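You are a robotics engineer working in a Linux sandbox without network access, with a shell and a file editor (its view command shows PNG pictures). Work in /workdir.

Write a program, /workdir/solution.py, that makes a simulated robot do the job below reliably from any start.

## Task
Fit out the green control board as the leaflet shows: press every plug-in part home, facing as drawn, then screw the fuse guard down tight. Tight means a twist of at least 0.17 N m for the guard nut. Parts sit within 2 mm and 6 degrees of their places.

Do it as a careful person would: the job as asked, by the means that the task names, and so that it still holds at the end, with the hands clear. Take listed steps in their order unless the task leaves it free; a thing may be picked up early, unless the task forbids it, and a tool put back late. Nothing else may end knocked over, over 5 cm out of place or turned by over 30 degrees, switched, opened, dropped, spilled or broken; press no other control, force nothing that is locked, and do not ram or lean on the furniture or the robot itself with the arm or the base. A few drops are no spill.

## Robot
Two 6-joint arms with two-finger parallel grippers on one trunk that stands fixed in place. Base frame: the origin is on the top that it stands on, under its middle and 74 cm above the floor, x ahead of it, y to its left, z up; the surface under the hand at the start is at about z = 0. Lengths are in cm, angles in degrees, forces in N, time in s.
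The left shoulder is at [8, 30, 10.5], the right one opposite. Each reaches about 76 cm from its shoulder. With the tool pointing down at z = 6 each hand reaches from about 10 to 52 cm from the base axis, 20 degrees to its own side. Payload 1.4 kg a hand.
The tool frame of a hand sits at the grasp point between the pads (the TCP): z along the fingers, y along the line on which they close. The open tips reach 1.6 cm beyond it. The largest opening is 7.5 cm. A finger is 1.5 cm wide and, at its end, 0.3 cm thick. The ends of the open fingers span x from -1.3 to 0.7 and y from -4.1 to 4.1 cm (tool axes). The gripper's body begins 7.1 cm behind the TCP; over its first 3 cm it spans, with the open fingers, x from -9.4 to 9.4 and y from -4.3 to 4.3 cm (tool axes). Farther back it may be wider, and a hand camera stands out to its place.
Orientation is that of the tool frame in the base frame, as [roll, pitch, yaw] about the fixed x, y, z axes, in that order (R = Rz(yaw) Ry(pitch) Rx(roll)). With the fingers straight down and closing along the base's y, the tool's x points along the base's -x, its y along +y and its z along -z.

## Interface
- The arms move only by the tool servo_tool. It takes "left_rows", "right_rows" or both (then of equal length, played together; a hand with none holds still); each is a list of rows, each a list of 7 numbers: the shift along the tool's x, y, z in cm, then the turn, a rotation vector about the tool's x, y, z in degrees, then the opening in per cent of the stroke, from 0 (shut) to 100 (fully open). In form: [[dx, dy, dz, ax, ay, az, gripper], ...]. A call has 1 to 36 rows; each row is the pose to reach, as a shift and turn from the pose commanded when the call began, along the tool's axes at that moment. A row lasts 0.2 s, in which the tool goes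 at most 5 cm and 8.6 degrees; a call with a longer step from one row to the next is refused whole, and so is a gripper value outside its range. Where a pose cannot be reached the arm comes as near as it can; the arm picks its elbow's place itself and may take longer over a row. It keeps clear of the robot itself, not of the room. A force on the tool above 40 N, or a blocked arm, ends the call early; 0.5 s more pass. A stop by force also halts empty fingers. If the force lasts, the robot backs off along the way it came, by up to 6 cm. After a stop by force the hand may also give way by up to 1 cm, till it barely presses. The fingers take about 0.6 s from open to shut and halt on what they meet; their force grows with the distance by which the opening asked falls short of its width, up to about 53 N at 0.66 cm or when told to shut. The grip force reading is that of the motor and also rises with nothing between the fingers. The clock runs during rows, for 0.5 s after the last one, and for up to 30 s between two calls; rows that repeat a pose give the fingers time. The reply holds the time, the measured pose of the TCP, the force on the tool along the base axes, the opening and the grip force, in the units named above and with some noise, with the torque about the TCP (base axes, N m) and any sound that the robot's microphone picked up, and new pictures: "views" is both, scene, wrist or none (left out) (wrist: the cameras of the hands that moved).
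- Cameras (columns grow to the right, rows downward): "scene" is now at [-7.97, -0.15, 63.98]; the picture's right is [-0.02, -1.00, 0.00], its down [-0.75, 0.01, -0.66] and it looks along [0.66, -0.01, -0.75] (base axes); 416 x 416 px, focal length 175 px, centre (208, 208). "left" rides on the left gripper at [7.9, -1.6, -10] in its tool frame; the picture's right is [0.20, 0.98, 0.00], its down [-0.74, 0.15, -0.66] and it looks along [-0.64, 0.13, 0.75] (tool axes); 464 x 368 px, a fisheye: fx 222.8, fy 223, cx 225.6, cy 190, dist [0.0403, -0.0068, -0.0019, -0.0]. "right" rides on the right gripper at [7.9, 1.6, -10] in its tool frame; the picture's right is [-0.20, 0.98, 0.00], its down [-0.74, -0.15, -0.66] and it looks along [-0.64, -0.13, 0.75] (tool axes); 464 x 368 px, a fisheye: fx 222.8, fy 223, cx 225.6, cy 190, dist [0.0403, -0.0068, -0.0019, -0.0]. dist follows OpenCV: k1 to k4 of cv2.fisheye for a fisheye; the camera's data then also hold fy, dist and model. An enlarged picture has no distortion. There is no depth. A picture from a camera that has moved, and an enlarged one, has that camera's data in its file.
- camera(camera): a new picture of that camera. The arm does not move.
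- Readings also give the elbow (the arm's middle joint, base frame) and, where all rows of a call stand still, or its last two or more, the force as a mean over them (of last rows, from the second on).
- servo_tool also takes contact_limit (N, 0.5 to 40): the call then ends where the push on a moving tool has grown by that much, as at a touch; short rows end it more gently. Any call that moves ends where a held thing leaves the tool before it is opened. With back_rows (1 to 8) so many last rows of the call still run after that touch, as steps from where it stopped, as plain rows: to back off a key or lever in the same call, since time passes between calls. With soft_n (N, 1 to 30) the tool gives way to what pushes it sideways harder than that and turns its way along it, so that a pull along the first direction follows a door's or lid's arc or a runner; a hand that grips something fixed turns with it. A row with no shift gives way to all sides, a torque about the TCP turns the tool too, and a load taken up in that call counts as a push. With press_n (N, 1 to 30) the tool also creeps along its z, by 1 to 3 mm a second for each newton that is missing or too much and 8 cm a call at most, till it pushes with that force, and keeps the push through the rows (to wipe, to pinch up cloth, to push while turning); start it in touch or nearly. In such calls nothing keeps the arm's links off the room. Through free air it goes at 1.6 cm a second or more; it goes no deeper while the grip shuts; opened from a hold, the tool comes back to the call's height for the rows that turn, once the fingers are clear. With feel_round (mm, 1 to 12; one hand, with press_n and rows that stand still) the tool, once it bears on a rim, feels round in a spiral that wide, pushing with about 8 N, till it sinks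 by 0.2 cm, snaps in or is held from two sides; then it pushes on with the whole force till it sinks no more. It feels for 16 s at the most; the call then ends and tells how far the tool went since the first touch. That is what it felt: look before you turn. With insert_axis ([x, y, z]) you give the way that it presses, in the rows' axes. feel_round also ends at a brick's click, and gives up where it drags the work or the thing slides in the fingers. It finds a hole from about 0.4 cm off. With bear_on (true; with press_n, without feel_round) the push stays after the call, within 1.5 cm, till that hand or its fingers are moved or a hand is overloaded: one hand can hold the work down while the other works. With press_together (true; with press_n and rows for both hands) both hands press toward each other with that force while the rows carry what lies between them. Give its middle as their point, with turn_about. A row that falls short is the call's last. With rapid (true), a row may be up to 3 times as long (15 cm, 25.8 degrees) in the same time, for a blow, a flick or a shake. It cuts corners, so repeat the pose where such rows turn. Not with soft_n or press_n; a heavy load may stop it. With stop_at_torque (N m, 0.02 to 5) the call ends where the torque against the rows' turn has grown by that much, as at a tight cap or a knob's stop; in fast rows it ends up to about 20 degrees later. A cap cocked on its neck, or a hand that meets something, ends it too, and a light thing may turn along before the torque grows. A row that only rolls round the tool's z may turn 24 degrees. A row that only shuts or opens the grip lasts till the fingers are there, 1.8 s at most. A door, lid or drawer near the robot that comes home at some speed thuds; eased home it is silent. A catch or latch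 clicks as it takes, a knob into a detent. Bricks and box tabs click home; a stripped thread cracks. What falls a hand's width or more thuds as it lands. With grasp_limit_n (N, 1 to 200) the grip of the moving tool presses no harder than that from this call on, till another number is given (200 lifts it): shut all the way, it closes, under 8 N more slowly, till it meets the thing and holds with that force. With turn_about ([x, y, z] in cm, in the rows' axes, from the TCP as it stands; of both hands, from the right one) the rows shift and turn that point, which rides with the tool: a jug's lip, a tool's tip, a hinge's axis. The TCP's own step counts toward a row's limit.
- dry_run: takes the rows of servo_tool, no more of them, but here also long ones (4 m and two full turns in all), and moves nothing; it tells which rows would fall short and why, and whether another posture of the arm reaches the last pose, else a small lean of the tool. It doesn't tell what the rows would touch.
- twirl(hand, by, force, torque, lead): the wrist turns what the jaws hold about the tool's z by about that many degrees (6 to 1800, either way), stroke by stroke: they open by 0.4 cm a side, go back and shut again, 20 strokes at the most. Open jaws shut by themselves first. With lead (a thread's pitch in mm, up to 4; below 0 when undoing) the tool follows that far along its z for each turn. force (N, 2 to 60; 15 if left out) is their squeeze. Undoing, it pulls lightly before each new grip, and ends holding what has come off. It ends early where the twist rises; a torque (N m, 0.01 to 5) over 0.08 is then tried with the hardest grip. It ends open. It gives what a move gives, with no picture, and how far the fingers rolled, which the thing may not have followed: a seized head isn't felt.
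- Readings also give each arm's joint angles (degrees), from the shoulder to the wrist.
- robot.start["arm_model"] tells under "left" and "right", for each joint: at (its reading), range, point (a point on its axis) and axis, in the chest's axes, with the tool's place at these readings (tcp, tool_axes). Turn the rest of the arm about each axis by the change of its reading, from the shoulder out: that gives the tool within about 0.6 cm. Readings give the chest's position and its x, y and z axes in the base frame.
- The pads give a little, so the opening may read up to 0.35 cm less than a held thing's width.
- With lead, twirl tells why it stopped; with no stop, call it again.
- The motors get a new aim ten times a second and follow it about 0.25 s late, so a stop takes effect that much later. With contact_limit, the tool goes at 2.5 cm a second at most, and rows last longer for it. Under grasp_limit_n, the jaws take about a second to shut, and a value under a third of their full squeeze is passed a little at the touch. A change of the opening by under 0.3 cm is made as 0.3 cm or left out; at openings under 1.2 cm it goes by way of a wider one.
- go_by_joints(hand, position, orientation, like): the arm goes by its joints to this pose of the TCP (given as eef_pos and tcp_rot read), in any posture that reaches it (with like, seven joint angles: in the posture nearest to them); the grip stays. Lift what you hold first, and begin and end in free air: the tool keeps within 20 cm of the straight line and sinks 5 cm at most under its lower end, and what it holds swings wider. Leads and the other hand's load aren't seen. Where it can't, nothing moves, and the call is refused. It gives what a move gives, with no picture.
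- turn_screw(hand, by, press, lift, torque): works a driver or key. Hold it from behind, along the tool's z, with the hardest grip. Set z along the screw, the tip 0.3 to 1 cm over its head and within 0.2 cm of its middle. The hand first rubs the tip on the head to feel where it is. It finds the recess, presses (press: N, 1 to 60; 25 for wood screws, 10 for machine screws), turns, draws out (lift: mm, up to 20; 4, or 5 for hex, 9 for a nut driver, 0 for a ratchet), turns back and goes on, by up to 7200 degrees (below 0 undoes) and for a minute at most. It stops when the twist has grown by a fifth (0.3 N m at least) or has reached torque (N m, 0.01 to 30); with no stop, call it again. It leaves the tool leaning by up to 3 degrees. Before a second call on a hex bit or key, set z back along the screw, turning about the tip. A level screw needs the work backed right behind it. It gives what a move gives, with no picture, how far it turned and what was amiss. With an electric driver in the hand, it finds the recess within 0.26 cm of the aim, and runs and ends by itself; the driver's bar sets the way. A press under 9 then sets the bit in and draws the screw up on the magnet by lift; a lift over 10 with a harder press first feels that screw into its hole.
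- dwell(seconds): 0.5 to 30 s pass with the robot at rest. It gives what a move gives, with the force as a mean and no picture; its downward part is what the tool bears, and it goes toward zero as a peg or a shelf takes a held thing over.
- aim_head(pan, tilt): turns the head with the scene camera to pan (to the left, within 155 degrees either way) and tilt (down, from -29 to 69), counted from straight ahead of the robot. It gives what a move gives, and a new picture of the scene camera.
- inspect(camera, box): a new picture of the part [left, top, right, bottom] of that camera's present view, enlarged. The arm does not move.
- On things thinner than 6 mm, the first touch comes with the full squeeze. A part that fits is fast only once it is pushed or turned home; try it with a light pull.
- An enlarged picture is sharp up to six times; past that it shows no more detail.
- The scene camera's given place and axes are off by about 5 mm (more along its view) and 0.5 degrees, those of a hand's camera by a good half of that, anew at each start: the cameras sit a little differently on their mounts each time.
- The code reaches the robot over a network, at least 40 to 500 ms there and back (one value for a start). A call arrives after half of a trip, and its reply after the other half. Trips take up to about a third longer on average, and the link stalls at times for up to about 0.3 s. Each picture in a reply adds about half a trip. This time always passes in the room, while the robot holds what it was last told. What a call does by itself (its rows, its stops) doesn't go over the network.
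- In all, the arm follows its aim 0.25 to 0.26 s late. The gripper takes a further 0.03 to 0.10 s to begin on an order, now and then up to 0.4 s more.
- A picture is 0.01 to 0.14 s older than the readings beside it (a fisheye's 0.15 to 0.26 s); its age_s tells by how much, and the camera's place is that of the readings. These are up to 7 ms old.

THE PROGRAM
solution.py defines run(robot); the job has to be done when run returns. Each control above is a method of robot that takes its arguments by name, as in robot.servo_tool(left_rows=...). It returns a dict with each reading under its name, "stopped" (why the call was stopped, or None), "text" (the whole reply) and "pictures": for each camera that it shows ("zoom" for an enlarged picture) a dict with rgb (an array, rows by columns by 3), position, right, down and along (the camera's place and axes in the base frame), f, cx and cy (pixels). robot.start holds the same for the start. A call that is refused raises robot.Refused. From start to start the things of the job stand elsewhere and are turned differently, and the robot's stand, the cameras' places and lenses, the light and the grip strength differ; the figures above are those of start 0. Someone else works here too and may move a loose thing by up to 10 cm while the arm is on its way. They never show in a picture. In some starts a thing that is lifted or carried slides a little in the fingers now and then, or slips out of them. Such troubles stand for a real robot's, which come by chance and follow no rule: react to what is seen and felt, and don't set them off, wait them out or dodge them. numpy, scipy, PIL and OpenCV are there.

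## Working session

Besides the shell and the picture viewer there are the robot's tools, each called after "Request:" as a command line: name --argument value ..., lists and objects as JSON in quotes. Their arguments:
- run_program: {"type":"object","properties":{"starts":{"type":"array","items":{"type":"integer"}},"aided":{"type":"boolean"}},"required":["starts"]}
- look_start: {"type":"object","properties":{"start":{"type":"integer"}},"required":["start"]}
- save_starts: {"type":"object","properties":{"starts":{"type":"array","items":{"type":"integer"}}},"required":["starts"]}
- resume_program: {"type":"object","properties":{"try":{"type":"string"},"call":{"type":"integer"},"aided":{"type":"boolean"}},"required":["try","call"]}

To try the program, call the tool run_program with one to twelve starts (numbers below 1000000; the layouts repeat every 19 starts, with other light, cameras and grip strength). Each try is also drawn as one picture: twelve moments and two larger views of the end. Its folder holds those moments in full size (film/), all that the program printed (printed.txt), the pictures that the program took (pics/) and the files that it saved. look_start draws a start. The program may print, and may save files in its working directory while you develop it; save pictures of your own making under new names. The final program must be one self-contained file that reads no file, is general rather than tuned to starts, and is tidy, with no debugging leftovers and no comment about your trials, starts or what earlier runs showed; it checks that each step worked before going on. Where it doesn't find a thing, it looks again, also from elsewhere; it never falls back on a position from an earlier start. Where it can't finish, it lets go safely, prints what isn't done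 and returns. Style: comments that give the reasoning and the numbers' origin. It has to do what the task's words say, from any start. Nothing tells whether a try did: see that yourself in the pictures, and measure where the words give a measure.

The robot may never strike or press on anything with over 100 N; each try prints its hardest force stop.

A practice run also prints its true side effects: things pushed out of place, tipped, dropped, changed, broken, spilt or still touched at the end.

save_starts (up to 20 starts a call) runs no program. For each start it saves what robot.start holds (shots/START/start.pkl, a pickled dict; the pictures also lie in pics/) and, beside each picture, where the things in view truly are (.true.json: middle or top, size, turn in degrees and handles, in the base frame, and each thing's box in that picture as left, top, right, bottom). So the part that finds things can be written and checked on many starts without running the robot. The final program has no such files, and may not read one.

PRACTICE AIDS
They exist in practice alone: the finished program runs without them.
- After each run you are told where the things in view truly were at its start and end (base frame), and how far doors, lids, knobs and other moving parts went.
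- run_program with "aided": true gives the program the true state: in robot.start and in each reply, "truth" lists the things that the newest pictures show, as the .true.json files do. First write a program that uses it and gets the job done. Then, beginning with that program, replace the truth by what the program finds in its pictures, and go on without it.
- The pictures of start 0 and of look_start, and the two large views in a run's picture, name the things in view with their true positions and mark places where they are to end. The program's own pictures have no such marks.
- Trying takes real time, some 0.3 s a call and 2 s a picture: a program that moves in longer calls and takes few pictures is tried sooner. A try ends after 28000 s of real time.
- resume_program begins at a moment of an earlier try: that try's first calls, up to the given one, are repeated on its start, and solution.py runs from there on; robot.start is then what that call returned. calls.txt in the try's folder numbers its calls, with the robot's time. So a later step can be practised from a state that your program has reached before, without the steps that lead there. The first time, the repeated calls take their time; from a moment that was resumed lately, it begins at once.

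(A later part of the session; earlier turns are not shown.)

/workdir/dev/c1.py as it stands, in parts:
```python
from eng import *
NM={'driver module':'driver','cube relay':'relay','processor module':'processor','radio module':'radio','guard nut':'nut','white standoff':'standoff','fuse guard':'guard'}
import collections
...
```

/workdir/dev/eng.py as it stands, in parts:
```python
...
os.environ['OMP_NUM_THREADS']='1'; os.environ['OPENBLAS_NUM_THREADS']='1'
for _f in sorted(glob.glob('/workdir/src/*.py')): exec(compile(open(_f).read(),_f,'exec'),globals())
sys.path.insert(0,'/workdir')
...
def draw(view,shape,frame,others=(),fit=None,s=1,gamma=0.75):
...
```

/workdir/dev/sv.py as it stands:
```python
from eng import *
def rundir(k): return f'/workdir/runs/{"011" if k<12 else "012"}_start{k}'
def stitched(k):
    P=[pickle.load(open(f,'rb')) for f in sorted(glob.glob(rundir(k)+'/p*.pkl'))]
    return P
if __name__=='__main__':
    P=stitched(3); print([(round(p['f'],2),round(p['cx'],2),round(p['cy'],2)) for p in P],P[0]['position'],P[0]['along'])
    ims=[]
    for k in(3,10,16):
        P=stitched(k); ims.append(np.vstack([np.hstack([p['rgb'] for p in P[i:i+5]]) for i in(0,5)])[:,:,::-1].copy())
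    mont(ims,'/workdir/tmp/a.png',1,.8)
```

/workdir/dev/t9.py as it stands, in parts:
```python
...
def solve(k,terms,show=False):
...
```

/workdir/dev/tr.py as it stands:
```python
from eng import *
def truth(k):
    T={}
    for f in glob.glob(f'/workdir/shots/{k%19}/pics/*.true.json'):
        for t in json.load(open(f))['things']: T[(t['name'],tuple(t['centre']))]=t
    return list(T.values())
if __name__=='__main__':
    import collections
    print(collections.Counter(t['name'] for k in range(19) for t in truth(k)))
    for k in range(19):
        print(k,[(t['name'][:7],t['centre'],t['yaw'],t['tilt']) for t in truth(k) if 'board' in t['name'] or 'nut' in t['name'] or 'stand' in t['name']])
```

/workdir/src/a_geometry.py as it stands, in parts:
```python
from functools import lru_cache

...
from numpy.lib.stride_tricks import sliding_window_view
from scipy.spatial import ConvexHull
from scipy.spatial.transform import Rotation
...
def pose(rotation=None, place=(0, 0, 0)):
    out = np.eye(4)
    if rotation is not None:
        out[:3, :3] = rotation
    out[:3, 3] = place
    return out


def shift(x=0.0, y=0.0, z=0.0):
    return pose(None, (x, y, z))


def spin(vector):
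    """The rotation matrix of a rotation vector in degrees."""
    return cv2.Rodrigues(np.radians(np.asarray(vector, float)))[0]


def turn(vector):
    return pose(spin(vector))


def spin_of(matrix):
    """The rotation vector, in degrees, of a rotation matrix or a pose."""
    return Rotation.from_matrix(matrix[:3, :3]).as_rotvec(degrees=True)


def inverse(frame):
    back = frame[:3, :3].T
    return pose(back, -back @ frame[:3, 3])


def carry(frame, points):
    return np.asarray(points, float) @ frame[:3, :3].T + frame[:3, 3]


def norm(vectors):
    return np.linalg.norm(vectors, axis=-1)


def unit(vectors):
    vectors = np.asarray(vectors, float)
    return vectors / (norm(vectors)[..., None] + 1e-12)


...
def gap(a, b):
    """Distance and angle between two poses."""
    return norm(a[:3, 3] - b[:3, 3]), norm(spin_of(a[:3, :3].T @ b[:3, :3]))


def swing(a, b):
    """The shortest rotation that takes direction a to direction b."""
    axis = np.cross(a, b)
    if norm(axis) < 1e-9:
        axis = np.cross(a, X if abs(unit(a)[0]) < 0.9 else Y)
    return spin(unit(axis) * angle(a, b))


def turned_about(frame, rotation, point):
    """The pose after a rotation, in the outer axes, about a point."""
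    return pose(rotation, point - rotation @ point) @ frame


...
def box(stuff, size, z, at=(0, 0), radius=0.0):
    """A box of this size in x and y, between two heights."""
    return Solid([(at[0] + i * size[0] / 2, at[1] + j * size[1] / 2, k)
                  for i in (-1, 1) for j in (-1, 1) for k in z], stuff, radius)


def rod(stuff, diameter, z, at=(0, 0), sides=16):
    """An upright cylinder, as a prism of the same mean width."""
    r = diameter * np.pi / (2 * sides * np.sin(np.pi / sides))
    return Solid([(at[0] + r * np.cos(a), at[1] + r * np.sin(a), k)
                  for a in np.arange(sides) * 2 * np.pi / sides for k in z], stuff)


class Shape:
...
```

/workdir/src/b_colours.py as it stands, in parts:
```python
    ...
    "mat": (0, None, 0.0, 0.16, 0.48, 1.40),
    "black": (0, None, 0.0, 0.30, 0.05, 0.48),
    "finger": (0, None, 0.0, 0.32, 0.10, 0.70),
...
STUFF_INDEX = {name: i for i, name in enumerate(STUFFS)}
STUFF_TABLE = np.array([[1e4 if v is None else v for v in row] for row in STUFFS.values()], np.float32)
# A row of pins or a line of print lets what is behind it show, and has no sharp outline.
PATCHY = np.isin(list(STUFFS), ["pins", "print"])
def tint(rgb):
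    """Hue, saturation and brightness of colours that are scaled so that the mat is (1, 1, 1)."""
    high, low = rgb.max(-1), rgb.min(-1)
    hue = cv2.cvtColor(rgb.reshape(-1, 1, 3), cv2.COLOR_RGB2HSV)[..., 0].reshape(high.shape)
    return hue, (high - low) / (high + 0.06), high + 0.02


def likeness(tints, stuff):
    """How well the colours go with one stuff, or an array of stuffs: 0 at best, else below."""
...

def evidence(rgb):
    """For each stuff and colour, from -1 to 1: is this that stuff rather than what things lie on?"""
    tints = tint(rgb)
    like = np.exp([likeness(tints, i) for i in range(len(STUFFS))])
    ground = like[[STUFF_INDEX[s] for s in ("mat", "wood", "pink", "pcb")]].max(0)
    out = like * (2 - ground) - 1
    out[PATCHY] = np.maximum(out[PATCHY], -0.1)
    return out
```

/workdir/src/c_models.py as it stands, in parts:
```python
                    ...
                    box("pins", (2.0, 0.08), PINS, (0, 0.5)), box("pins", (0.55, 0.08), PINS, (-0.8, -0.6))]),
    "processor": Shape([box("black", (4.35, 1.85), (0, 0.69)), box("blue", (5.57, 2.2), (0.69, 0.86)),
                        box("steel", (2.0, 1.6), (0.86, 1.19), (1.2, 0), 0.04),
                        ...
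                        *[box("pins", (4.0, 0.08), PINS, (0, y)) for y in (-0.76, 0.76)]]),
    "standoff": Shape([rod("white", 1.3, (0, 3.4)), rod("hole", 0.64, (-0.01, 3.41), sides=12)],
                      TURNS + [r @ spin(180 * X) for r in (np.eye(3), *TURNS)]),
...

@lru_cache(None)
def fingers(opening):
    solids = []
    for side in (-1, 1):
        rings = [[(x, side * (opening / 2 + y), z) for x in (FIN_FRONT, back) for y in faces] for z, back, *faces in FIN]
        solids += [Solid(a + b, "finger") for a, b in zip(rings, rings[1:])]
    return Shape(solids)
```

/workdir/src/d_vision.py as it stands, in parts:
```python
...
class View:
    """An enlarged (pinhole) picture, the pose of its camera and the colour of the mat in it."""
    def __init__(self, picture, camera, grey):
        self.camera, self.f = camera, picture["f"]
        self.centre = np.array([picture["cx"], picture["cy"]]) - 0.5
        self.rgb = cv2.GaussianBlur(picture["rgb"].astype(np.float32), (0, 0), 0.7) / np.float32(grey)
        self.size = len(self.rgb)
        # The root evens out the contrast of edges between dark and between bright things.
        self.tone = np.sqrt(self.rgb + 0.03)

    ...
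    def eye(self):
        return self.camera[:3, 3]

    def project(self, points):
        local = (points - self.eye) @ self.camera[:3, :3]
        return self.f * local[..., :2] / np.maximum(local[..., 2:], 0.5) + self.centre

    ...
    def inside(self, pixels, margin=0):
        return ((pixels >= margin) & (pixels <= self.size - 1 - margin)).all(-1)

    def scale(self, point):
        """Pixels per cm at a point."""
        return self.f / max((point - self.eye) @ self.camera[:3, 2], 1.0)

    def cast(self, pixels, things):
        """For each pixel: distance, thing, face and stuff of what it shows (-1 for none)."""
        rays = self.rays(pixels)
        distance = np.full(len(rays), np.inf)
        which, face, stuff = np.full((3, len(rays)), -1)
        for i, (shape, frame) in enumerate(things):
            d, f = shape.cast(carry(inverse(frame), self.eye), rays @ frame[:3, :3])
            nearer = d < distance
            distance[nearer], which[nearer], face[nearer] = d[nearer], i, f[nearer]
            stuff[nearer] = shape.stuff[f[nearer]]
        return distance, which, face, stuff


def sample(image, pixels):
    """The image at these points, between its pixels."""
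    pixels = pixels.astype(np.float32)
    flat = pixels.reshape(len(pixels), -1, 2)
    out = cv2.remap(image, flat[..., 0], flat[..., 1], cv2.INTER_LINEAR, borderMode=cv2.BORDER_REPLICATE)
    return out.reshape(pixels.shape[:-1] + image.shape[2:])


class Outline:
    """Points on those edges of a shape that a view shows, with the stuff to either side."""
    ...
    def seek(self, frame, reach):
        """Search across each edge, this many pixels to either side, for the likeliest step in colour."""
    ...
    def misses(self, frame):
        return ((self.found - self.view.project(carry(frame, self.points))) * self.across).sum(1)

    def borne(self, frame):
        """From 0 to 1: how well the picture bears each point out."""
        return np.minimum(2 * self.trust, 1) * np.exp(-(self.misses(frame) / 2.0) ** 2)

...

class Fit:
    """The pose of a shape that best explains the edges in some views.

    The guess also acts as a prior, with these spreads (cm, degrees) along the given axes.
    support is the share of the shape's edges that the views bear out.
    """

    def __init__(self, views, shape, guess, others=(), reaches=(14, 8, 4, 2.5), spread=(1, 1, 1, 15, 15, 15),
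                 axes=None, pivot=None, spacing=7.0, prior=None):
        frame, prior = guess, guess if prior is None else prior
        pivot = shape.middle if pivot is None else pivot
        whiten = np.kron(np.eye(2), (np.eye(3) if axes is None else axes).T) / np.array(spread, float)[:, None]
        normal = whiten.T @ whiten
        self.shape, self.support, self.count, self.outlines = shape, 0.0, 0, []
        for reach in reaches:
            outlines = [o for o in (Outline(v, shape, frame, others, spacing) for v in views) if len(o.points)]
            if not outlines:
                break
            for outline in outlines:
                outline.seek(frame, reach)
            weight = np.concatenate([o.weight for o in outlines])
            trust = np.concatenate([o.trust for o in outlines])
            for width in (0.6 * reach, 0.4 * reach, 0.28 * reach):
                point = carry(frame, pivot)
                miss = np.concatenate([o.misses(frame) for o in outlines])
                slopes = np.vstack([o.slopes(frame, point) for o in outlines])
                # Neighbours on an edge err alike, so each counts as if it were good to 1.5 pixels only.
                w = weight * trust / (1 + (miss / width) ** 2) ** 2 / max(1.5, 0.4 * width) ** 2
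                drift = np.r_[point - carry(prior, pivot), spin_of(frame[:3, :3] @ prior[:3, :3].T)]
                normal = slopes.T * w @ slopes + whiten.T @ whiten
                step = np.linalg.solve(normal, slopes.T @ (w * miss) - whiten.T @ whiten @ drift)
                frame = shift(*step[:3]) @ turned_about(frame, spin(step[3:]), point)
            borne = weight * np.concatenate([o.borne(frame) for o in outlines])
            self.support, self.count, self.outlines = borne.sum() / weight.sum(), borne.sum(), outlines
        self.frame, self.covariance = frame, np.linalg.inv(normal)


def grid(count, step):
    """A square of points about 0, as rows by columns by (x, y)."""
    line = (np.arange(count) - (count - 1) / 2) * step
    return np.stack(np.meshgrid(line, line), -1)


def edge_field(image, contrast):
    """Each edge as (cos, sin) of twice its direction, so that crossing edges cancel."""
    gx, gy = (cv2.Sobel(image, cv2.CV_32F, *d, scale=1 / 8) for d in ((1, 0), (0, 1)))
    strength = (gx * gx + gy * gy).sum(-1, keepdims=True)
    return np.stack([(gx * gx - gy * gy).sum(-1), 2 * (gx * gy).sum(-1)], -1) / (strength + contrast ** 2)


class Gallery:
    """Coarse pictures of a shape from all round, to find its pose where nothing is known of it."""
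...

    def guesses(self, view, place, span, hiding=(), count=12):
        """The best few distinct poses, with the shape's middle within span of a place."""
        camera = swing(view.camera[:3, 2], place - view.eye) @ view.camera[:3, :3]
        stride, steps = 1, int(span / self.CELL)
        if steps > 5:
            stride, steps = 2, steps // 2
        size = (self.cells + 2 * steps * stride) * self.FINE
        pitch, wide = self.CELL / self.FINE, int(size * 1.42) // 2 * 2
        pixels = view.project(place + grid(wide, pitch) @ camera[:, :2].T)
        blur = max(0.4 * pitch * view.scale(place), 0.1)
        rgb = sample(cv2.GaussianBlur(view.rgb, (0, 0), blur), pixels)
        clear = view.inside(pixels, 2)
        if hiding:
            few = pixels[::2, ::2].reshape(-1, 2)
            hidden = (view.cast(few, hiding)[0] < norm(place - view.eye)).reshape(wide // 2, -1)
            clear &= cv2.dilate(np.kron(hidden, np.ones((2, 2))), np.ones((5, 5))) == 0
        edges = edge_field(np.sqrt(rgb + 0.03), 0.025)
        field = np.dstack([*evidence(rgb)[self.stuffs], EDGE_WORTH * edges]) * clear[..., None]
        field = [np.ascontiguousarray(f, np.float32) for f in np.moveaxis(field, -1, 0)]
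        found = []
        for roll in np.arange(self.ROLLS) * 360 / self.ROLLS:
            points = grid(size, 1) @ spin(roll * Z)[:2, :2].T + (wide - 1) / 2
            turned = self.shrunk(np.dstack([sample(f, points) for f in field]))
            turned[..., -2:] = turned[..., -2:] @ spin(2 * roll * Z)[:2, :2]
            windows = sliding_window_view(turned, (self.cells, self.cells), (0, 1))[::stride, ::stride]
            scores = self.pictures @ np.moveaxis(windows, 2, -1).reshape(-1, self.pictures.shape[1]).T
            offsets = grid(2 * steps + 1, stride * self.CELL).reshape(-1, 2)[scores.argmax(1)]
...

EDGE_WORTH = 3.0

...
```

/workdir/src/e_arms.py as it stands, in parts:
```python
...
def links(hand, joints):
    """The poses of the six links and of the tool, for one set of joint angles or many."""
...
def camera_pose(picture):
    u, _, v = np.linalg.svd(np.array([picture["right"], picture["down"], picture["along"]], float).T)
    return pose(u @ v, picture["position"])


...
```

View /workdir/tmp/a.png

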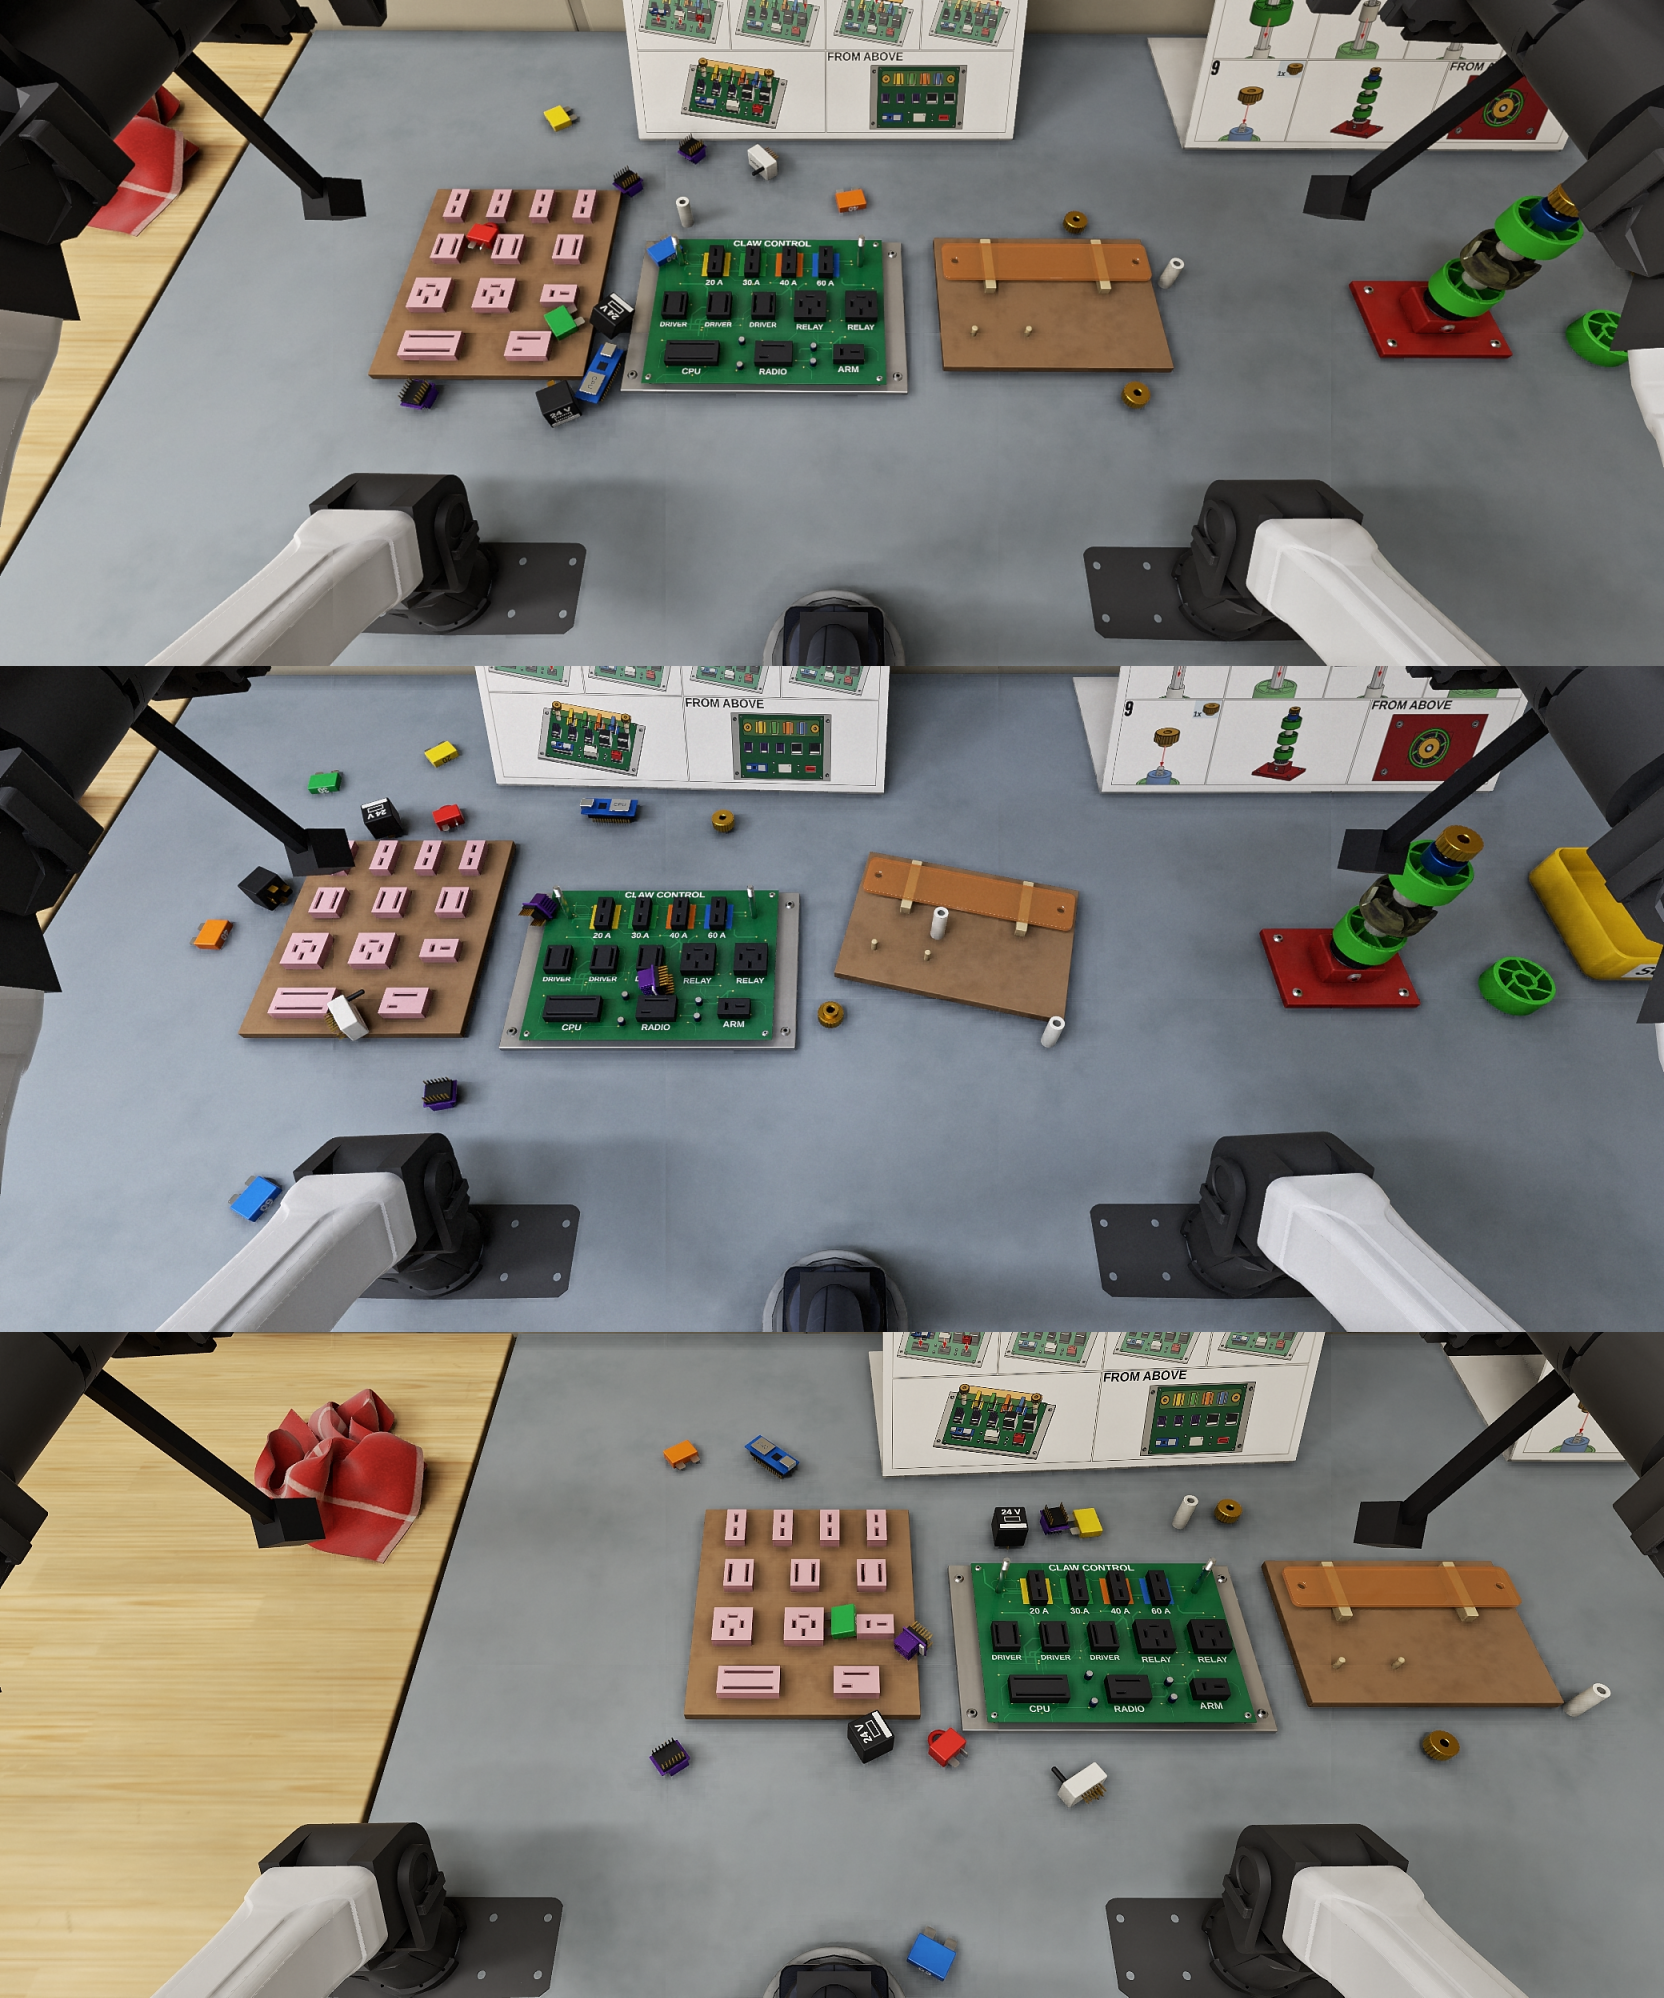

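```bash
cd /workdir
python - <<'E'
s=open('src/b_colours.py').read()
s=s.replace('''    "black": (0''','''    "bench": (41, 4, 0.30, 0.60, 0.90, 2.00),
    "black": (0''')
a=s.index('def evidence')
s=s[:a]+'''def evidence(rgb, stuffs, behind):
    """From -1 to 1, for each stuff and colour: is it that, rather than the mat or the stuff behind?"""
    tints = tint(rgb)
    ground = np.exp(np.maximum(likeness(tints, MAT), likeness(tints, np.maximum(behind, MAT))))
    out = np.exp([likeness(tints, stuff) for stuff in stuffs]) * (2 - ground) - 1
    return np.array([np.where(PATCHY[stuff], np.maximum(o, -0.1), o) for stuff, o in zip(stuffs, out)])
'''
s=s.replace('STUFF_TABLE =','MAT = STUFF_INDEX["mat"]\nSTUFF_TABLE =')
open('src/b_colours.py','w').write('\n\n'+s)

s=open('src/d_vision.py').read()
s=s.replace("        self.size = len(self.rgb)\n","        self.size = np.array(self.rgb.shape[1::-1])\n")
s=s.replace('''    def cast(self, pixels, things):''','''    def on_level(self, pixels, height=0.0):
        """Where the rays of these pixels meet a level plane."""
        rays = self.rays(pixels)
        return self.eye + rays * (height - self.eye[2]) / np.minimum(rays[..., 2:], -0.01)

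    def cast(self, pixels, things):''')
a=s.index('class Fit:'); b=s.index('def grid(')
s=s[:a]+'''class Fit:
    """The pose of a shape that best explains the edges in some views.

    The search starts reach (cm) wide and narrows to about a pixel. The guess also acts as a prior,
    with these spreads (cm, degrees) along the given axes. With slack (cm), each view may see the
    shape that much shifted, as the arm's place is known no better. support is the share of the
    shape's edges that the views bear out.
    """

    def __init__(self, views, shape, guess, others=(), reach=0.3, spread=(1, 1, 1, 15, 15, 15), axes=None,
                 pivot=None, slack=1e-4, spacing=7.0):
        frame, nudges = guess, np.zeros((len(views), 3))
        pivot = shape.middle if pivot is None else carry(inverse(guess), pivot)
        whiten = np.kron(np.eye(2), (np.eye(3) if axes is None else axes).T) / np.array(spread, float)[:, None]
        normal = prior = block_diag(whiten.T @ whiten, np.eye(nudges.size) / slack ** 2)
        widest = [max(reach * view.scale(carry(guess, pivot)), 3) for view in views]
        stages = 2 + int(np.log(max(widest) / 2.5) / np.log(1.8) + 0.3)
        for reaches in np.geomspace(widest, np.full(len(views), 2.5), stages):
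            outlines = [Outline(v, shape, shift(*n) @ frame, others, spacing) for v, n in zip(views, nudges)]
            seen = [(i, outline) for i, outline in enumerate(outlines) if len(outline.points)]
            for i, outline in seen:
                outline.seek(shift(*nudges[i]) @ frame, reaches[i])
            for narrowing in (0.6, 0.4, 0.28):
                point = carry(frame, pivot)
                drift = np.r_[point - carry(guess, pivot), spin_of(frame[:3, :3] @ guess[:3, :3].T), nudges.ravel()]
                normal, pull = prior.copy(), -prior @ drift
                for i, outline in seen:
                    miss, width = outline.misses(shift(*nudges[i]) @ frame), narrowing * reaches[i]
                    slopes = outline.slopes(frame, point)
                    slopes = np.hstack([slopes, np.kron(np.eye(len(views))[i], slopes[:, :3])])
                    # Neighbours on an edge err alike, so each counts as if it were good to 1.5 pixels only.
                    w = outline.weight * outline.trust / (1 + (miss / width) ** 2) ** 2 / max(1.5, 0.4 * width) ** 2
                    normal += slopes.T * w @ slopes
                    pull += slopes.T @ (w * miss)
                step = np.linalg.solve(normal, pull)
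                frame = shift(*step[:3]) @ turned_about(frame, spin(step[3:6]), point)
                nudges += step[6:].reshape(-1, 3)
        self.views, self.shape, self.others = views, shape, others
        self.frame, self.frames = frame, [shift(*nudge) @ frame for nudge in nudges]
        self.covariance = np.linalg.inv(normal)[:6, :6]
        self.count = sum(outline.weight @ outline.borne(self.frames[i]) for i, outline in seen)
        self.support = self.count / (sum(outline.weight.sum() for _, outline in seen) + 3)

    @cached_property
    def merit(self):
        """What speaks for the pose, in square cm a view: colours and edges that show, less those that don't."""
        total = 0.0
        for view, frame in zip(self.views, self.frames):
            middle = carry(frame, self.shape.middle)
            axes = swing(view.camera[:3, 2], middle - view.eye) @ view.camera[:3, :2]
            pixels = view.project(middle + grid(int(self.shape.reach / 0.04), 0.08).reshape(-1, 2) @ axes.T)
            distance, _, _, stuff = view.cast(pixels, [(self.shape, frame)])
            pixels, distance, stuff = (a[(stuff >= 0) & view.inside(pixels, 2)] for a in (pixels, distance, stuff))
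            beyond, _, _, behind = view.cast(pixels, self.others)
            shown = distance < beyond + 0.3
            if shown.any():
                total += 0.08 ** 2 * evidence(sample(view.rgb, pixels[shown]), [stuff[shown]], behind[shown]).sum()
            outline = Outline(view, self.shape, frame, self.others, 0.08 * view.scale(middle))
            if len(outline.points):
                outline.seek(frame, 3)
                total += 0.08 * 0.3 * outline.weight @ (outline.borne(frame) - 0.3)
        return total / len(self.views)


'''+s[b:]
s=s[:s.index('EDGE_WORTH = 3.0')]
s=s.replace("def guesses(self, view, place, span, hiding=(), count=12):","def guesses(self, view, place, span, others, count):")
a=s.index("        clear = view.inside(pixels, 2)"); b=s.index("        field = [np.asc")
s=s[:a]+'''        distance, _, _, behind = (np.kron(a.reshape(wide // 2, -1), np.ones((2, 2), int))
                                  for a in view.cast(pixels[::2, ::2].reshape(-1, 2), others))
        hidden = distance < norm(place - view.eye) - 1.2
        clear = view.inside(pixels, 2) & (cv2.dilate(hidden.astype(np.uint8), np.ones((5, 5))) == 0)
        # An edge counts three times as much as a cell of the right colour.
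        edges = 3 * edge_field(np.sqrt(rgb + 0.03), 0.025)
        field = np.dstack([*evidence(rgb, self.stuffs, behind), edges]) * clear[..., None]
'''+s[b:]
s+='''@lru_cache(None)
def gallery(shape):
    return Gallery(shape)


def recognise(views, shape, place, span, others, seeds=(), count=8, slack=1e-4):
    """The best fit of a shape whose middle lies within span of a place, however it is turned."""
    guesses = [*seeds, *[frame for view in views for frame in gallery(shape).guesses(view, place, span, others, count)]]
    fits = [Fit(views, shape, guess, others, 0.3 if len(views) == 1 else 0.5, (1.5, 1.5, 1.5, 20, 20, 20), slack=slack,
                spacing=max(0.15 * views[0].scale(place), 2.5)) for guess in guesses]
    return max(fits, key=lambda fit: fit.merit)


def find_flat(view, shape, stuffs, others, around=(35, 0), span=(40, 80), yaws=range(0, 360, 5)):
    """The pose of a big thing that lies flat, by laying its top view over that of the table."""
    cell, cells = 0.4, int(2 * shape.reach / 0.4) + 8
    height = shape.solids[0].corners[:, 2].max()
    spots = grid(cells, cell).reshape(-1, 2)
    face = shape.cast(200 * Z, unit(np.c_[spots, np.full(len(spots), height - 200)]))[1].reshape(cells, cells)
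    # Round the thing its main stuff has to end, or any large patch of that colour would do.
    rim = (cv2.dilate((face >= 0).astype(np.uint8), np.ones((9, 9))) > 0) & (face < 0)
    tops = [((shape.stuff[face] == STUFF_INDEX[group[0]]) & (face >= 0)).astype(np.float32) for group in stuffs]
    tops[0] -= rim
    axes = [np.arange(a - s - cells * cell / 2, a + s + cells * cell / 2, cell) for a, s in zip(around, span)]
    points = np.stack(np.meshgrid(*axes, [height]), -1)[:, :, 0]
    pixels = view.project(points)
    shown = view.inside(pixels) & (view.cast(pixels.reshape(-1, 2), others)[1] < 0).reshape(pixels.shape[:2])
    tints = tint(sample(view.rgb, pixels))
    maps = [np.float32(shown * (np.exp(np.max([likeness(tints, STUFF_INDEX[s]) for s in group], 0)) - 0.4))
            for group in stuffs]
    best = -np.inf, None
    for yaw in yaws:
        spots = grid(cells, 1) @ spin(yaw * Z)[:2, :2] + (cells - 1) / 2
        scores = sum(cv2.matchTemplate(seen, sample(top, spots), cv2.TM_CCORR) for seen, top in zip(maps, tops))
        if scores.max() > best[0]:
            row, column = np.unravel_index(scores.argmax(), scores.shape)
            best = scores.max(), pose(spin(yaw * Z), (*points[row, column, :2] + (cells - 1) * cell / 2, 0))
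    return best[1]
'''
open('src/d_vision.py','w').write('\n\n'+s)
s=open('src/a_geometry.py').read()
s=s.replace('from functools import lru_cache','from functools import cached_property, lru_cache').replace('from scipy.spatial import ConvexHull','from scipy.linalg import block_diag\nfrom scipy.optimize import least_squares\nfrom scipy.spatial import ConvexHull')
s=s.replace('''def inverse(frame):
    back = frame[:3, :3].T
    return pose(back, -back @ frame[:3, 3])


def carry(frame, points):
    return np.asarray(points, float) @ frame[:3, :3].T + frame[:3, 3]
''','''def inverse(frame):
    return np.linalg.inv(frame)


def carry(frame, points):
    """Points from a frame into the outer one; with many frames, the points for each."""
    origin = frame[:3, 3] if frame.ndim == 2 else frame[..., None, :3, 3]
    return np.asarray(points, float) @ np.swapaxes(frame[..., :3, :3], -1, -2) + origin
''')
s=s.replace('''    out = np.eye(4)
    if rotation is not None:
        out[:3, :3] = rotation
    out[:3, 3] = place
    return out
''','''    """A pose, or many of them, from rotation matrices and places."""
    rotation = np.eye(3) if rotation is None else rotation
    out = np.zeros(np.broadcast_shapes(rotation.shape[:-2], np.shape(place)[:-1]) + (4, 4))
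    out[..., :3, :3], out[..., :3, 3], out[..., 3, 3] = rotation, place, 1
    return out
''')
s=s.replace('return Rotation.from_matrix(matrix[:3, :3]).as_rotvec(degrees=True)','return Rotation.from_matrix(matrix[..., :3, :3]).as_rotvec(degrees=True)')
s=s.replace('''    return norm(a[:3, 3] - b[:3, 3]), norm(spin_of(a[:3, :3].T @ b[:3, :3]))''','''    return norm(a[..., :3, 3] - b[..., :3, 3]), norm(spin_of(inverse(a) @ b))''')
open('src/a_geometry.py','w').write(s)
E
cat > src/f_table.py <<'E'


# ----------------------------------------------------------------------------------------------
# What is on the table
# ----------------------------------------------------------------------------------------------

class Thing:
    def __init__(self, name, frame):
        self.name, self.shape, self.frame = name, {**PARTS, **FIXTURES}[name], frame
        self.sharp = False  # its pose is from close by, not from the head's far view
        # For a part that looks much the same when turned about its z: what speaks for each turn.
        self.facings = {a: 0.0 for a in FACINGS.get(name, [0])}

    @property
    def middle(self):
        return carry(self.frame, self.shape.middle)

    @property
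    def model(self):
        return self.shape, self.frame


FACINGS = {"relay": [0, 90, 180, 270], "driver": [0, 180], "arming plug": [0, 180], "radio": [0, 180],
           "processor": [0, 180]}
# The robot's own footing: the head's pole, and each arm's plate and column.
FOOTING = [(Shape([rod("finger", 12, (0, 4)), rod("finger", 8, (4, 70))]), shift(-0.5))] + [
    (Shape([box("finger", (7.4, 20.2), (0, 0.6)), rod("finger", 9, (0.6, 6)), rod("finger", 12, (6, 15))]),
     shift(*base[:2])) for base in BASES.values()]


class Terrain:
    """The height of whatever is on the table, on a grid of millimetres."""

    CORNER, CELLS = np.array([-25.0, -95.0]), np.array([1100, 1900])

    def __init__(self, models, ground=None):
        self.heights = np.zeros(self.CELLS, np.int16) if ground is None else ground.heights.copy()
        self.widened = {}
        for shape, frame in models:
            for solid in shape.solids:
                self.add(solid, frame)

    def cells(self, points):
        return np.clip(((points[..., :2] - self.CORNER) * 10 + 0.5).astype(int), 0, self.CELLS - 1)

    def add(self, solid, frame):
        corners = carry(frame, solid.corners)
        cells = self.cells(corners)
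        low, high = cells.min(0), cells.max(0) + 1
        covered = np.zeros(high - low, np.uint8)
        cv2.fillConvexPoly(covered, cv2.convexHull(np.int32(cells - low)[:, ::-1]), 1)
        x, y = (np.arange(low[i], high[i]) / 10 + self.CORNER[i] for i in (0, 1))
        top = np.full(covered.shape, corners[:, 2].max())
        for a, b, c, d in solid.planes @ inverse(frame):
            if c > 0.2:
                top = np.minimum(top, -(a * x[:, None] + b * y + d) / c)
        patch = self.heights[low[0]:high[0], low[1]:high[1]]
        np.maximum(patch, np.int16(100 * top * covered), out=patch)

    def over(self, points, margin):
        """How high each point is over the highest thing that lies within margin of it."""
        if margin not in self.widened:
            size = 2 * round(10 * margin) + 1
            kind = cv2.MORPH_ELLIPSE if margin < 0.6 else cv2.MORPH_RECT
            self.widened[margin] = cv2.dilate(self.heights, cv2.getStructuringElement(kind, (size, size)))
        cells = self.cells(points)
        return points[..., 2] - self.widened[margin][cells[..., 0], cells[..., 1]] / 100


# ----------------------------------------------------------------------------------------------
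# Finding things in a view of the table
# ----------------------------------------------------------------------------------------------

# The stuffs that give each thing away. The first of a group is its own; the others may cover it.
FLAT_SIGNS = {"board": [["pcb"], ["black"]], "rack": [["wood"], ["pink"]], "tray": [["wood", "amber"]],
              "guard": [["amber"]]}
# For a part: its telling stuff, and the least area of that which it shows, in square cm.
PART_SIGNS = {**{f"{colour} fuse": (colour, 0.5) for colour in ("yellow", "green", "orange", "blue")},
              "driver": ("purple", 0.2), "relay": ("black", 1.8), "arming plug": ("red", 0.5), "radio": ("white", 1.0),
              "processor": ("blue", 0.3), "standoff": ("white", 0.4), "nut": ("brass", 0.8)}


def disc(radius):
    size = 2 * int(radius) + 1
    return cv2.getStructuringElement(cv2.MORPH_ELLIPSE, (size, size))


def find_fixture(view, name, others, **where):
    """The fit of the board, the rack, the tray or the guard, which all lie flat."""
    shape = {**PARTS, **FIXTURES}[name]
    flat = find_flat(view, shape, FLAT_SIGNS[name], others, **where)
    # The tray is nearly the same from both sides, so its rails have to tell.
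    guesses = [flat, flat @ turn(180 * Z)] if name == "tray" else [flat]
    return max((Fit([view], shape, guess, others, 1.2, (1.5, 1.5, 1, 3, 3, 5)) for guess in guesses),
               key=lambda fit: fit.count)


class Strangeness:
    """What a view shows that is neither table nor one of the known things, at half its size."""

    def __init__(self, view, known, balls=()):
        self.view, self.known = view, known
        self.pixels = np.stack(np.meshgrid(*[np.arange(0, n - 1, 2) + 0.5 for n in view.size]), -1)
        self.tints = tint(sample(view.rgb, self.pixels))
        self.ground = view.on_level(self.pixels, 1.0)
        self.scale = view.scale(self.ground[len(self.ground) // 2, self.ground.shape[1] // 2]) / 2
        stuff = view.cast(self.pixels.reshape(-1, 2), known)[3].reshape(self.pixels.shape[:2])
        expected = np.maximum(likeness(self.tints, MAT), likeness(self.tints, STUFF_INDEX["bench"]))
        for kind in np.unique(stuff[stuff >= 0]):
            near = cv2.dilate(np.uint8(stuff == kind), disc(max(0.25 * self.scale, 1))) > 0
            expected = np.where(near, np.maximum(expected, likeness(self.tints, kind)), expected)
        strange = np.uint8(expected < -1.5)
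        for middle, radius in balls:
            if (middle - view.eye) @ view.camera[:3, 2] > radius + 2:
                outline = view.project(middle + radius * SPHERE) / 2
                cv2.fillConvexPoly(strange, cv2.convexHull(np.int32(outline)), 0)
        # No part is 5 cm across both ways. What is that big belongs to other work, and may be tall.
        closed = cv2.morphologyEx(strange, cv2.MORPH_CLOSE, disc(0.25 * self.scale))
        self.big = cv2.morphologyEx(closed, cv2.MORPH_OPEN, disc(3.0 * self.scale))
        self.small = strange * (cv2.dilate(self.big, disc(0.5 * self.scale)) == 0)

    def keep_out(self):
        """A terrain that is 28 cm high (a leaflet) from the foot of each big thing on, seen from the eye."""
        terrain, feet = Terrain([]), self.view.on_level(self.pixels[self.big > 0]) - self.view.eye
        nearest = np.full(720, 300.0)
        np.minimum.at(nearest, np.int32(np.degrees(np.arctan2(feet[:, 1], feet[:, 0])) * 2 + 360), norm(feet[:, :2]))
        x, y = (np.arange(Terrain.CELLS[i]) / 10 + Terrain.CORNER[i] - self.view.eye[i] for i in (0, 1))
        bearing = np.int32(np.degrees(np.arctan2(y, x[:, None])) * 2 + 360) % 720
        terrain.heights[np.hypot(y, x[:, None]) > nearest[bearing]] = 2800
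        return terrain

    def parts(self, wanted, terrain):
        """Those of the wanted parts (a list of names) that show, the surest first."""
        fits = []
        for name in dict.fromkeys(wanted):
            stuff, least = PART_SIGNS[name]
            shown = np.float32(self.small * np.exp(likeness(self.tints, STUFF_INDEX[stuff])))
            shown = cv2.morphologyEx(shown, cv2.MORPH_OPEN, np.ones((2, 2), np.uint8))
            areas = 2 * np.pi * 0.9 ** 2 * cv2.GaussianBlur(shown, (0, 0), 0.9 * self.scale)
            areas[terrain.over(self.ground, 0.1) < -8] = 0
            for _ in range(wanted.count(name) + 3):
                row, column = np.unravel_index(areas.argmax(), areas.shape)
                if areas[row, column] < least:
                    break
                cv2.circle(areas, (int(column), int(row)), int(1.9 * self.scale), 0, -1)
                # The part rests on whatever its ray comes down on, with its middle about 1 cm higher.
                ray = np.array([self.view.on_level(self.pixels[row, column], z) for z in np.arange(4.5, 0.7, -0.2)])
                place = ray[np.argmax(np.r_[terrain.over(ray[:-1], 0.1) < 1.0, True])]
                fit = recognise([self.view], PARTS[name], place, 1.2, self.known, count=6, depth=0.3)
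                fits.append((Thing(name, fit.frame), fit))
                trace("candidate", name, place, areas.max(), fit.support, fit.merit)
        found = []
        for thing, fit in sorted(fits, key=lambda pair: -pair[1].merit):
            apart = all(norm(np.cross(thing.middle - other.middle, unit(other.middle - self.view.eye))) > 1.5
                        for other in found)
            lacking = sum(other.name == thing.name for other in found) < wanted.count(thing.name)
            if apart and lacking and fit.merit > 1 and fit.support > 0.35:
                found.append(thing)
        return found


SPHERE = unit(np.random.default_rng(0).normal(size=(200, 3)))
E
python - <<'E'
s=open('/workdir/src/d_vision.py').read()
s=s.replace("def recognise(views, shape, place, span, others, seeds=(), count=8, slack=1e-4):","def recognise(views, shape, place, span, others, seeds=(), count=8, slack=1e-4, depth=1.5):")
s=s.replace('''    fits = [Fit(views, shape, guess, others, 0.3 if len(views) == 1 else 0.5, (1.5, 1.5, 1.5, 20, 20, 20), slack=slack,
                spacing=max(0.15 * views[0].scale(place), 2.5)) for guess in guesses]''','''    fits = [Fit(views, shape, guess, others, 0.3 if len(views) == 1 else 0.5, (1.5, 1.5, depth, 20, 20, 20),
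                swing(Z, place - views[0].eye), slack=slack, spacing=max(0.15 * views[0].scale(place), 2.5))
            for guess in guesses]''')
open('/workdir/src/d_vision.py','w').write(s)
s=open('/workdir/dev/eng.py').read()
s=s.replace("for _f in sorted","TRACE=[None]\ndef trace(*a):\n    if TRACE[0]: TRACE[0](' '.join(('%.2f'%x if isinstance(x,(float,np.floating)) else np.array2string(x,precision=2,suppress_small=True,max_line_width=200) if isinstance(x,np.ndarray) else str(x)) for x in a))\nfor _f in sorted")
open('/workdir/dev/eng.py','w').write(s)
E
cat > dev/s1.py <<'E'
from sv import *
import eng
from tr import truth
NM={'driver module':'driver','cube relay':'relay','processor module':'processor','radio module':'radio','guard nut':'nut','white standoff':'standoff','fuse guard':'guard'}
def panorama(P):
    p=dict(P[0]); p['rgb']=np.vstack([np.hstack([q['rgb'] for q in P[i:i+5]]) for i in(0,5)])
    small=cv2.resize(p['rgb'],None,fx=1/8,fy=1/8,interpolation=cv2.INTER_AREA).astype(np.float32)
    h,w=small.shape[:2]; mid=small[h//3:,w//4:3*w//4].reshape(-1,3); grey=np.median(mid[np.ptp(mid,axis=1)<.3*mid.max(1)],0)
    level=np.ones((h,w),np.float32)
    for band in(.3,.2,.15):
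        t=tint(small/grey/level[...,None]); m=np.float32((t[1]<.13)&(np.abs(np.log(t[2]))<band))
        level=(cv2.GaussianBlur(m*(small/grey).mean(-1),(0,0),9)+.003)/(cv2.GaussianBlur(m,(0,0),9)+.003)
    return View(p,camera_pose(p),grey*cv2.resize(level,p['rgb'].shape[1::-1])[...,None])
def survey(k):
    v=panorama(stitched(k)); known=list(FOOTING); things=[]; t0=time.time(); out=[]
    for n in('board','rack','tray'):
        f=find_fixture(v,n,known); things.append(Thing(n,f.frame)); known.append(things[-1].model); out.append('%s %.2f'%(n,f.support))
    g=find_flat(v,PARTS['guard'],FLAT_SIGNS['guard'],FOOTING+known[-3:-1]); g=shift(*(v.on_level(v.project(g[:3,3]+.4*Z),2.5)-.4*Z-g[:3,3]))@g
    f=Fit([v],PARTS['guard'],g,known,.8,(1,1,.2,1,1,4)); things.append(Thing('guard',f.frame)); known.append(things[-1].model); out.append('guard %.2f'%f.support)
    balls=[]
    for h in BASES:
        L=links(h,np.array([0,-50,100,40,0,0.])); balls+=[(carry(L[1],[0,0,z]),5) for z in range(0,27,4)]+[(carry(L[2],[0,0,z]),7) for z in range(0,27,4)]+[(carry(L[6],[-4,0,z]),8) for z in range(-20,0,4)]+[(carry(L[6],[x,0,-11]),3.5) for x in range(0,11,2)]
    t1=time.time(); S=Strangeness(v,known,balls); ko=S.keep_out(); T=Terrain(known,ko); t2=time.time()
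    parts=S.parts([n for n,_ in STEPS if n!='guard'],T); t3=time.time()
    tr=[(NM.get(t['name'],t['name']),np.array(t['centre'])) for t in truth(k)]
    err=[(n,min([norm(p.middle-c) for p in parts+things if p.name==n]+[99])) for n,c in tr if n in PARTS]
    print(k,*out,'n',len(parts),'maxerr %.1f'%max([e for n,e in err if e<2.5]),'BAD',[n for n,e in err if e>=2.5],'t %.0f %.0f %.0f'%(t1-t0,t2-t1,t3-t2),flush=True)
    im=draw(v,None,None); m=cv2.resize(S.big,None,fx=2,fy=2)>0; im[m]=im[m]//2+np.uint8([100,0,0]); m=cv2.resize(S.small,None,fx=2,fy=2)>0; im[m]=im[m]//2+np.uint8([100,0,100])
    for p in parts+things:
        o=Outline(v,*p.model,(),3)
        for u in v.project(carry(p.frame,o.points)): cv2.circle(im,tuple(u.astype(int)),1,(0,255,0),-1)
        cv2.putText(im,p.name[:5],tuple((v.project(p.middle)+[20,-15]).astype(int)),0,.7,(0,0,255),2)
    cv2.imwrite(f'/workdir/tmp/sv{k}.png',im); pickle.dump([(p.name,p.frame) for p in things+parts]+[('keep',ko.heights)],open(f'/workdir/tmp/sv{k}.pkl','wb'))
if __name__=='__main__':
    if len(sys.argv)==2: TRACE[0]=print
    for k in map(int,sys.argv[1:]): survey(k)
E
cd dev; (python s1.py 0 1 2 3 4 & python s1.py 10 11 12 13 14; wait) 2>&1 | tail -20
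```

```text
Traceback (most recent call last):
  File "/workdir/dev/s1.py", line 36, in <module>
    for k in map(int,sys.argv[1:]): survey(k)
                                    ~~~~~~^^^
  File "/workdir/dev/s1.py", line 24, in survey
    parts=S.parts([n for n,_ in STEPS if n!='guard'],T); t3=time.time()
  File "/workdir/src/f_table.py", line 149, in parts
    fit = recognise([self.view], PARTS[name], place, 1.2, self.known, count=6, depth=0.3)
  File "/workdir/src/d_vision.py", line 305, in recognise
    fits = [Fit(views, shape, guess, others, 0.3 if len(views) == 1 else 0.5, (1.5, 1.5, depth, 20, 20, 20),
            ~~~^^^^^^^^^^^^^^^^^^^^^^^^^^^^^^^^^^^^^^^^^^^^^^^^^^^^^^^^^^^^^^^^^^^^^^^^^^^^^^^^^^^^^^^^^^^^^
  File "/workdir/src/d_vision.py", line 171, in __init__
    outlines = [Outline(v, shape, shift(*n) @ frame, others, spacing) for v, n in zip(views, nudges)]
                ~~~~~~~^^^^^^^^^^^^^^^^^^^^^^^^^^^^^^^^^^^^^^^^^^^^^^
  File "/workdir/src/d_vision.py", line 97, in __init__
    flush = alike & ((shape.planes[face[0], :3] * shape.planes[face[1], :3]).sum(1) > 0.8)
                      ~~~~~~~~~~~~^^^^^^^^^^^^^
IndexError: index 21 is out of bounds for axis 0 with size 18
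```

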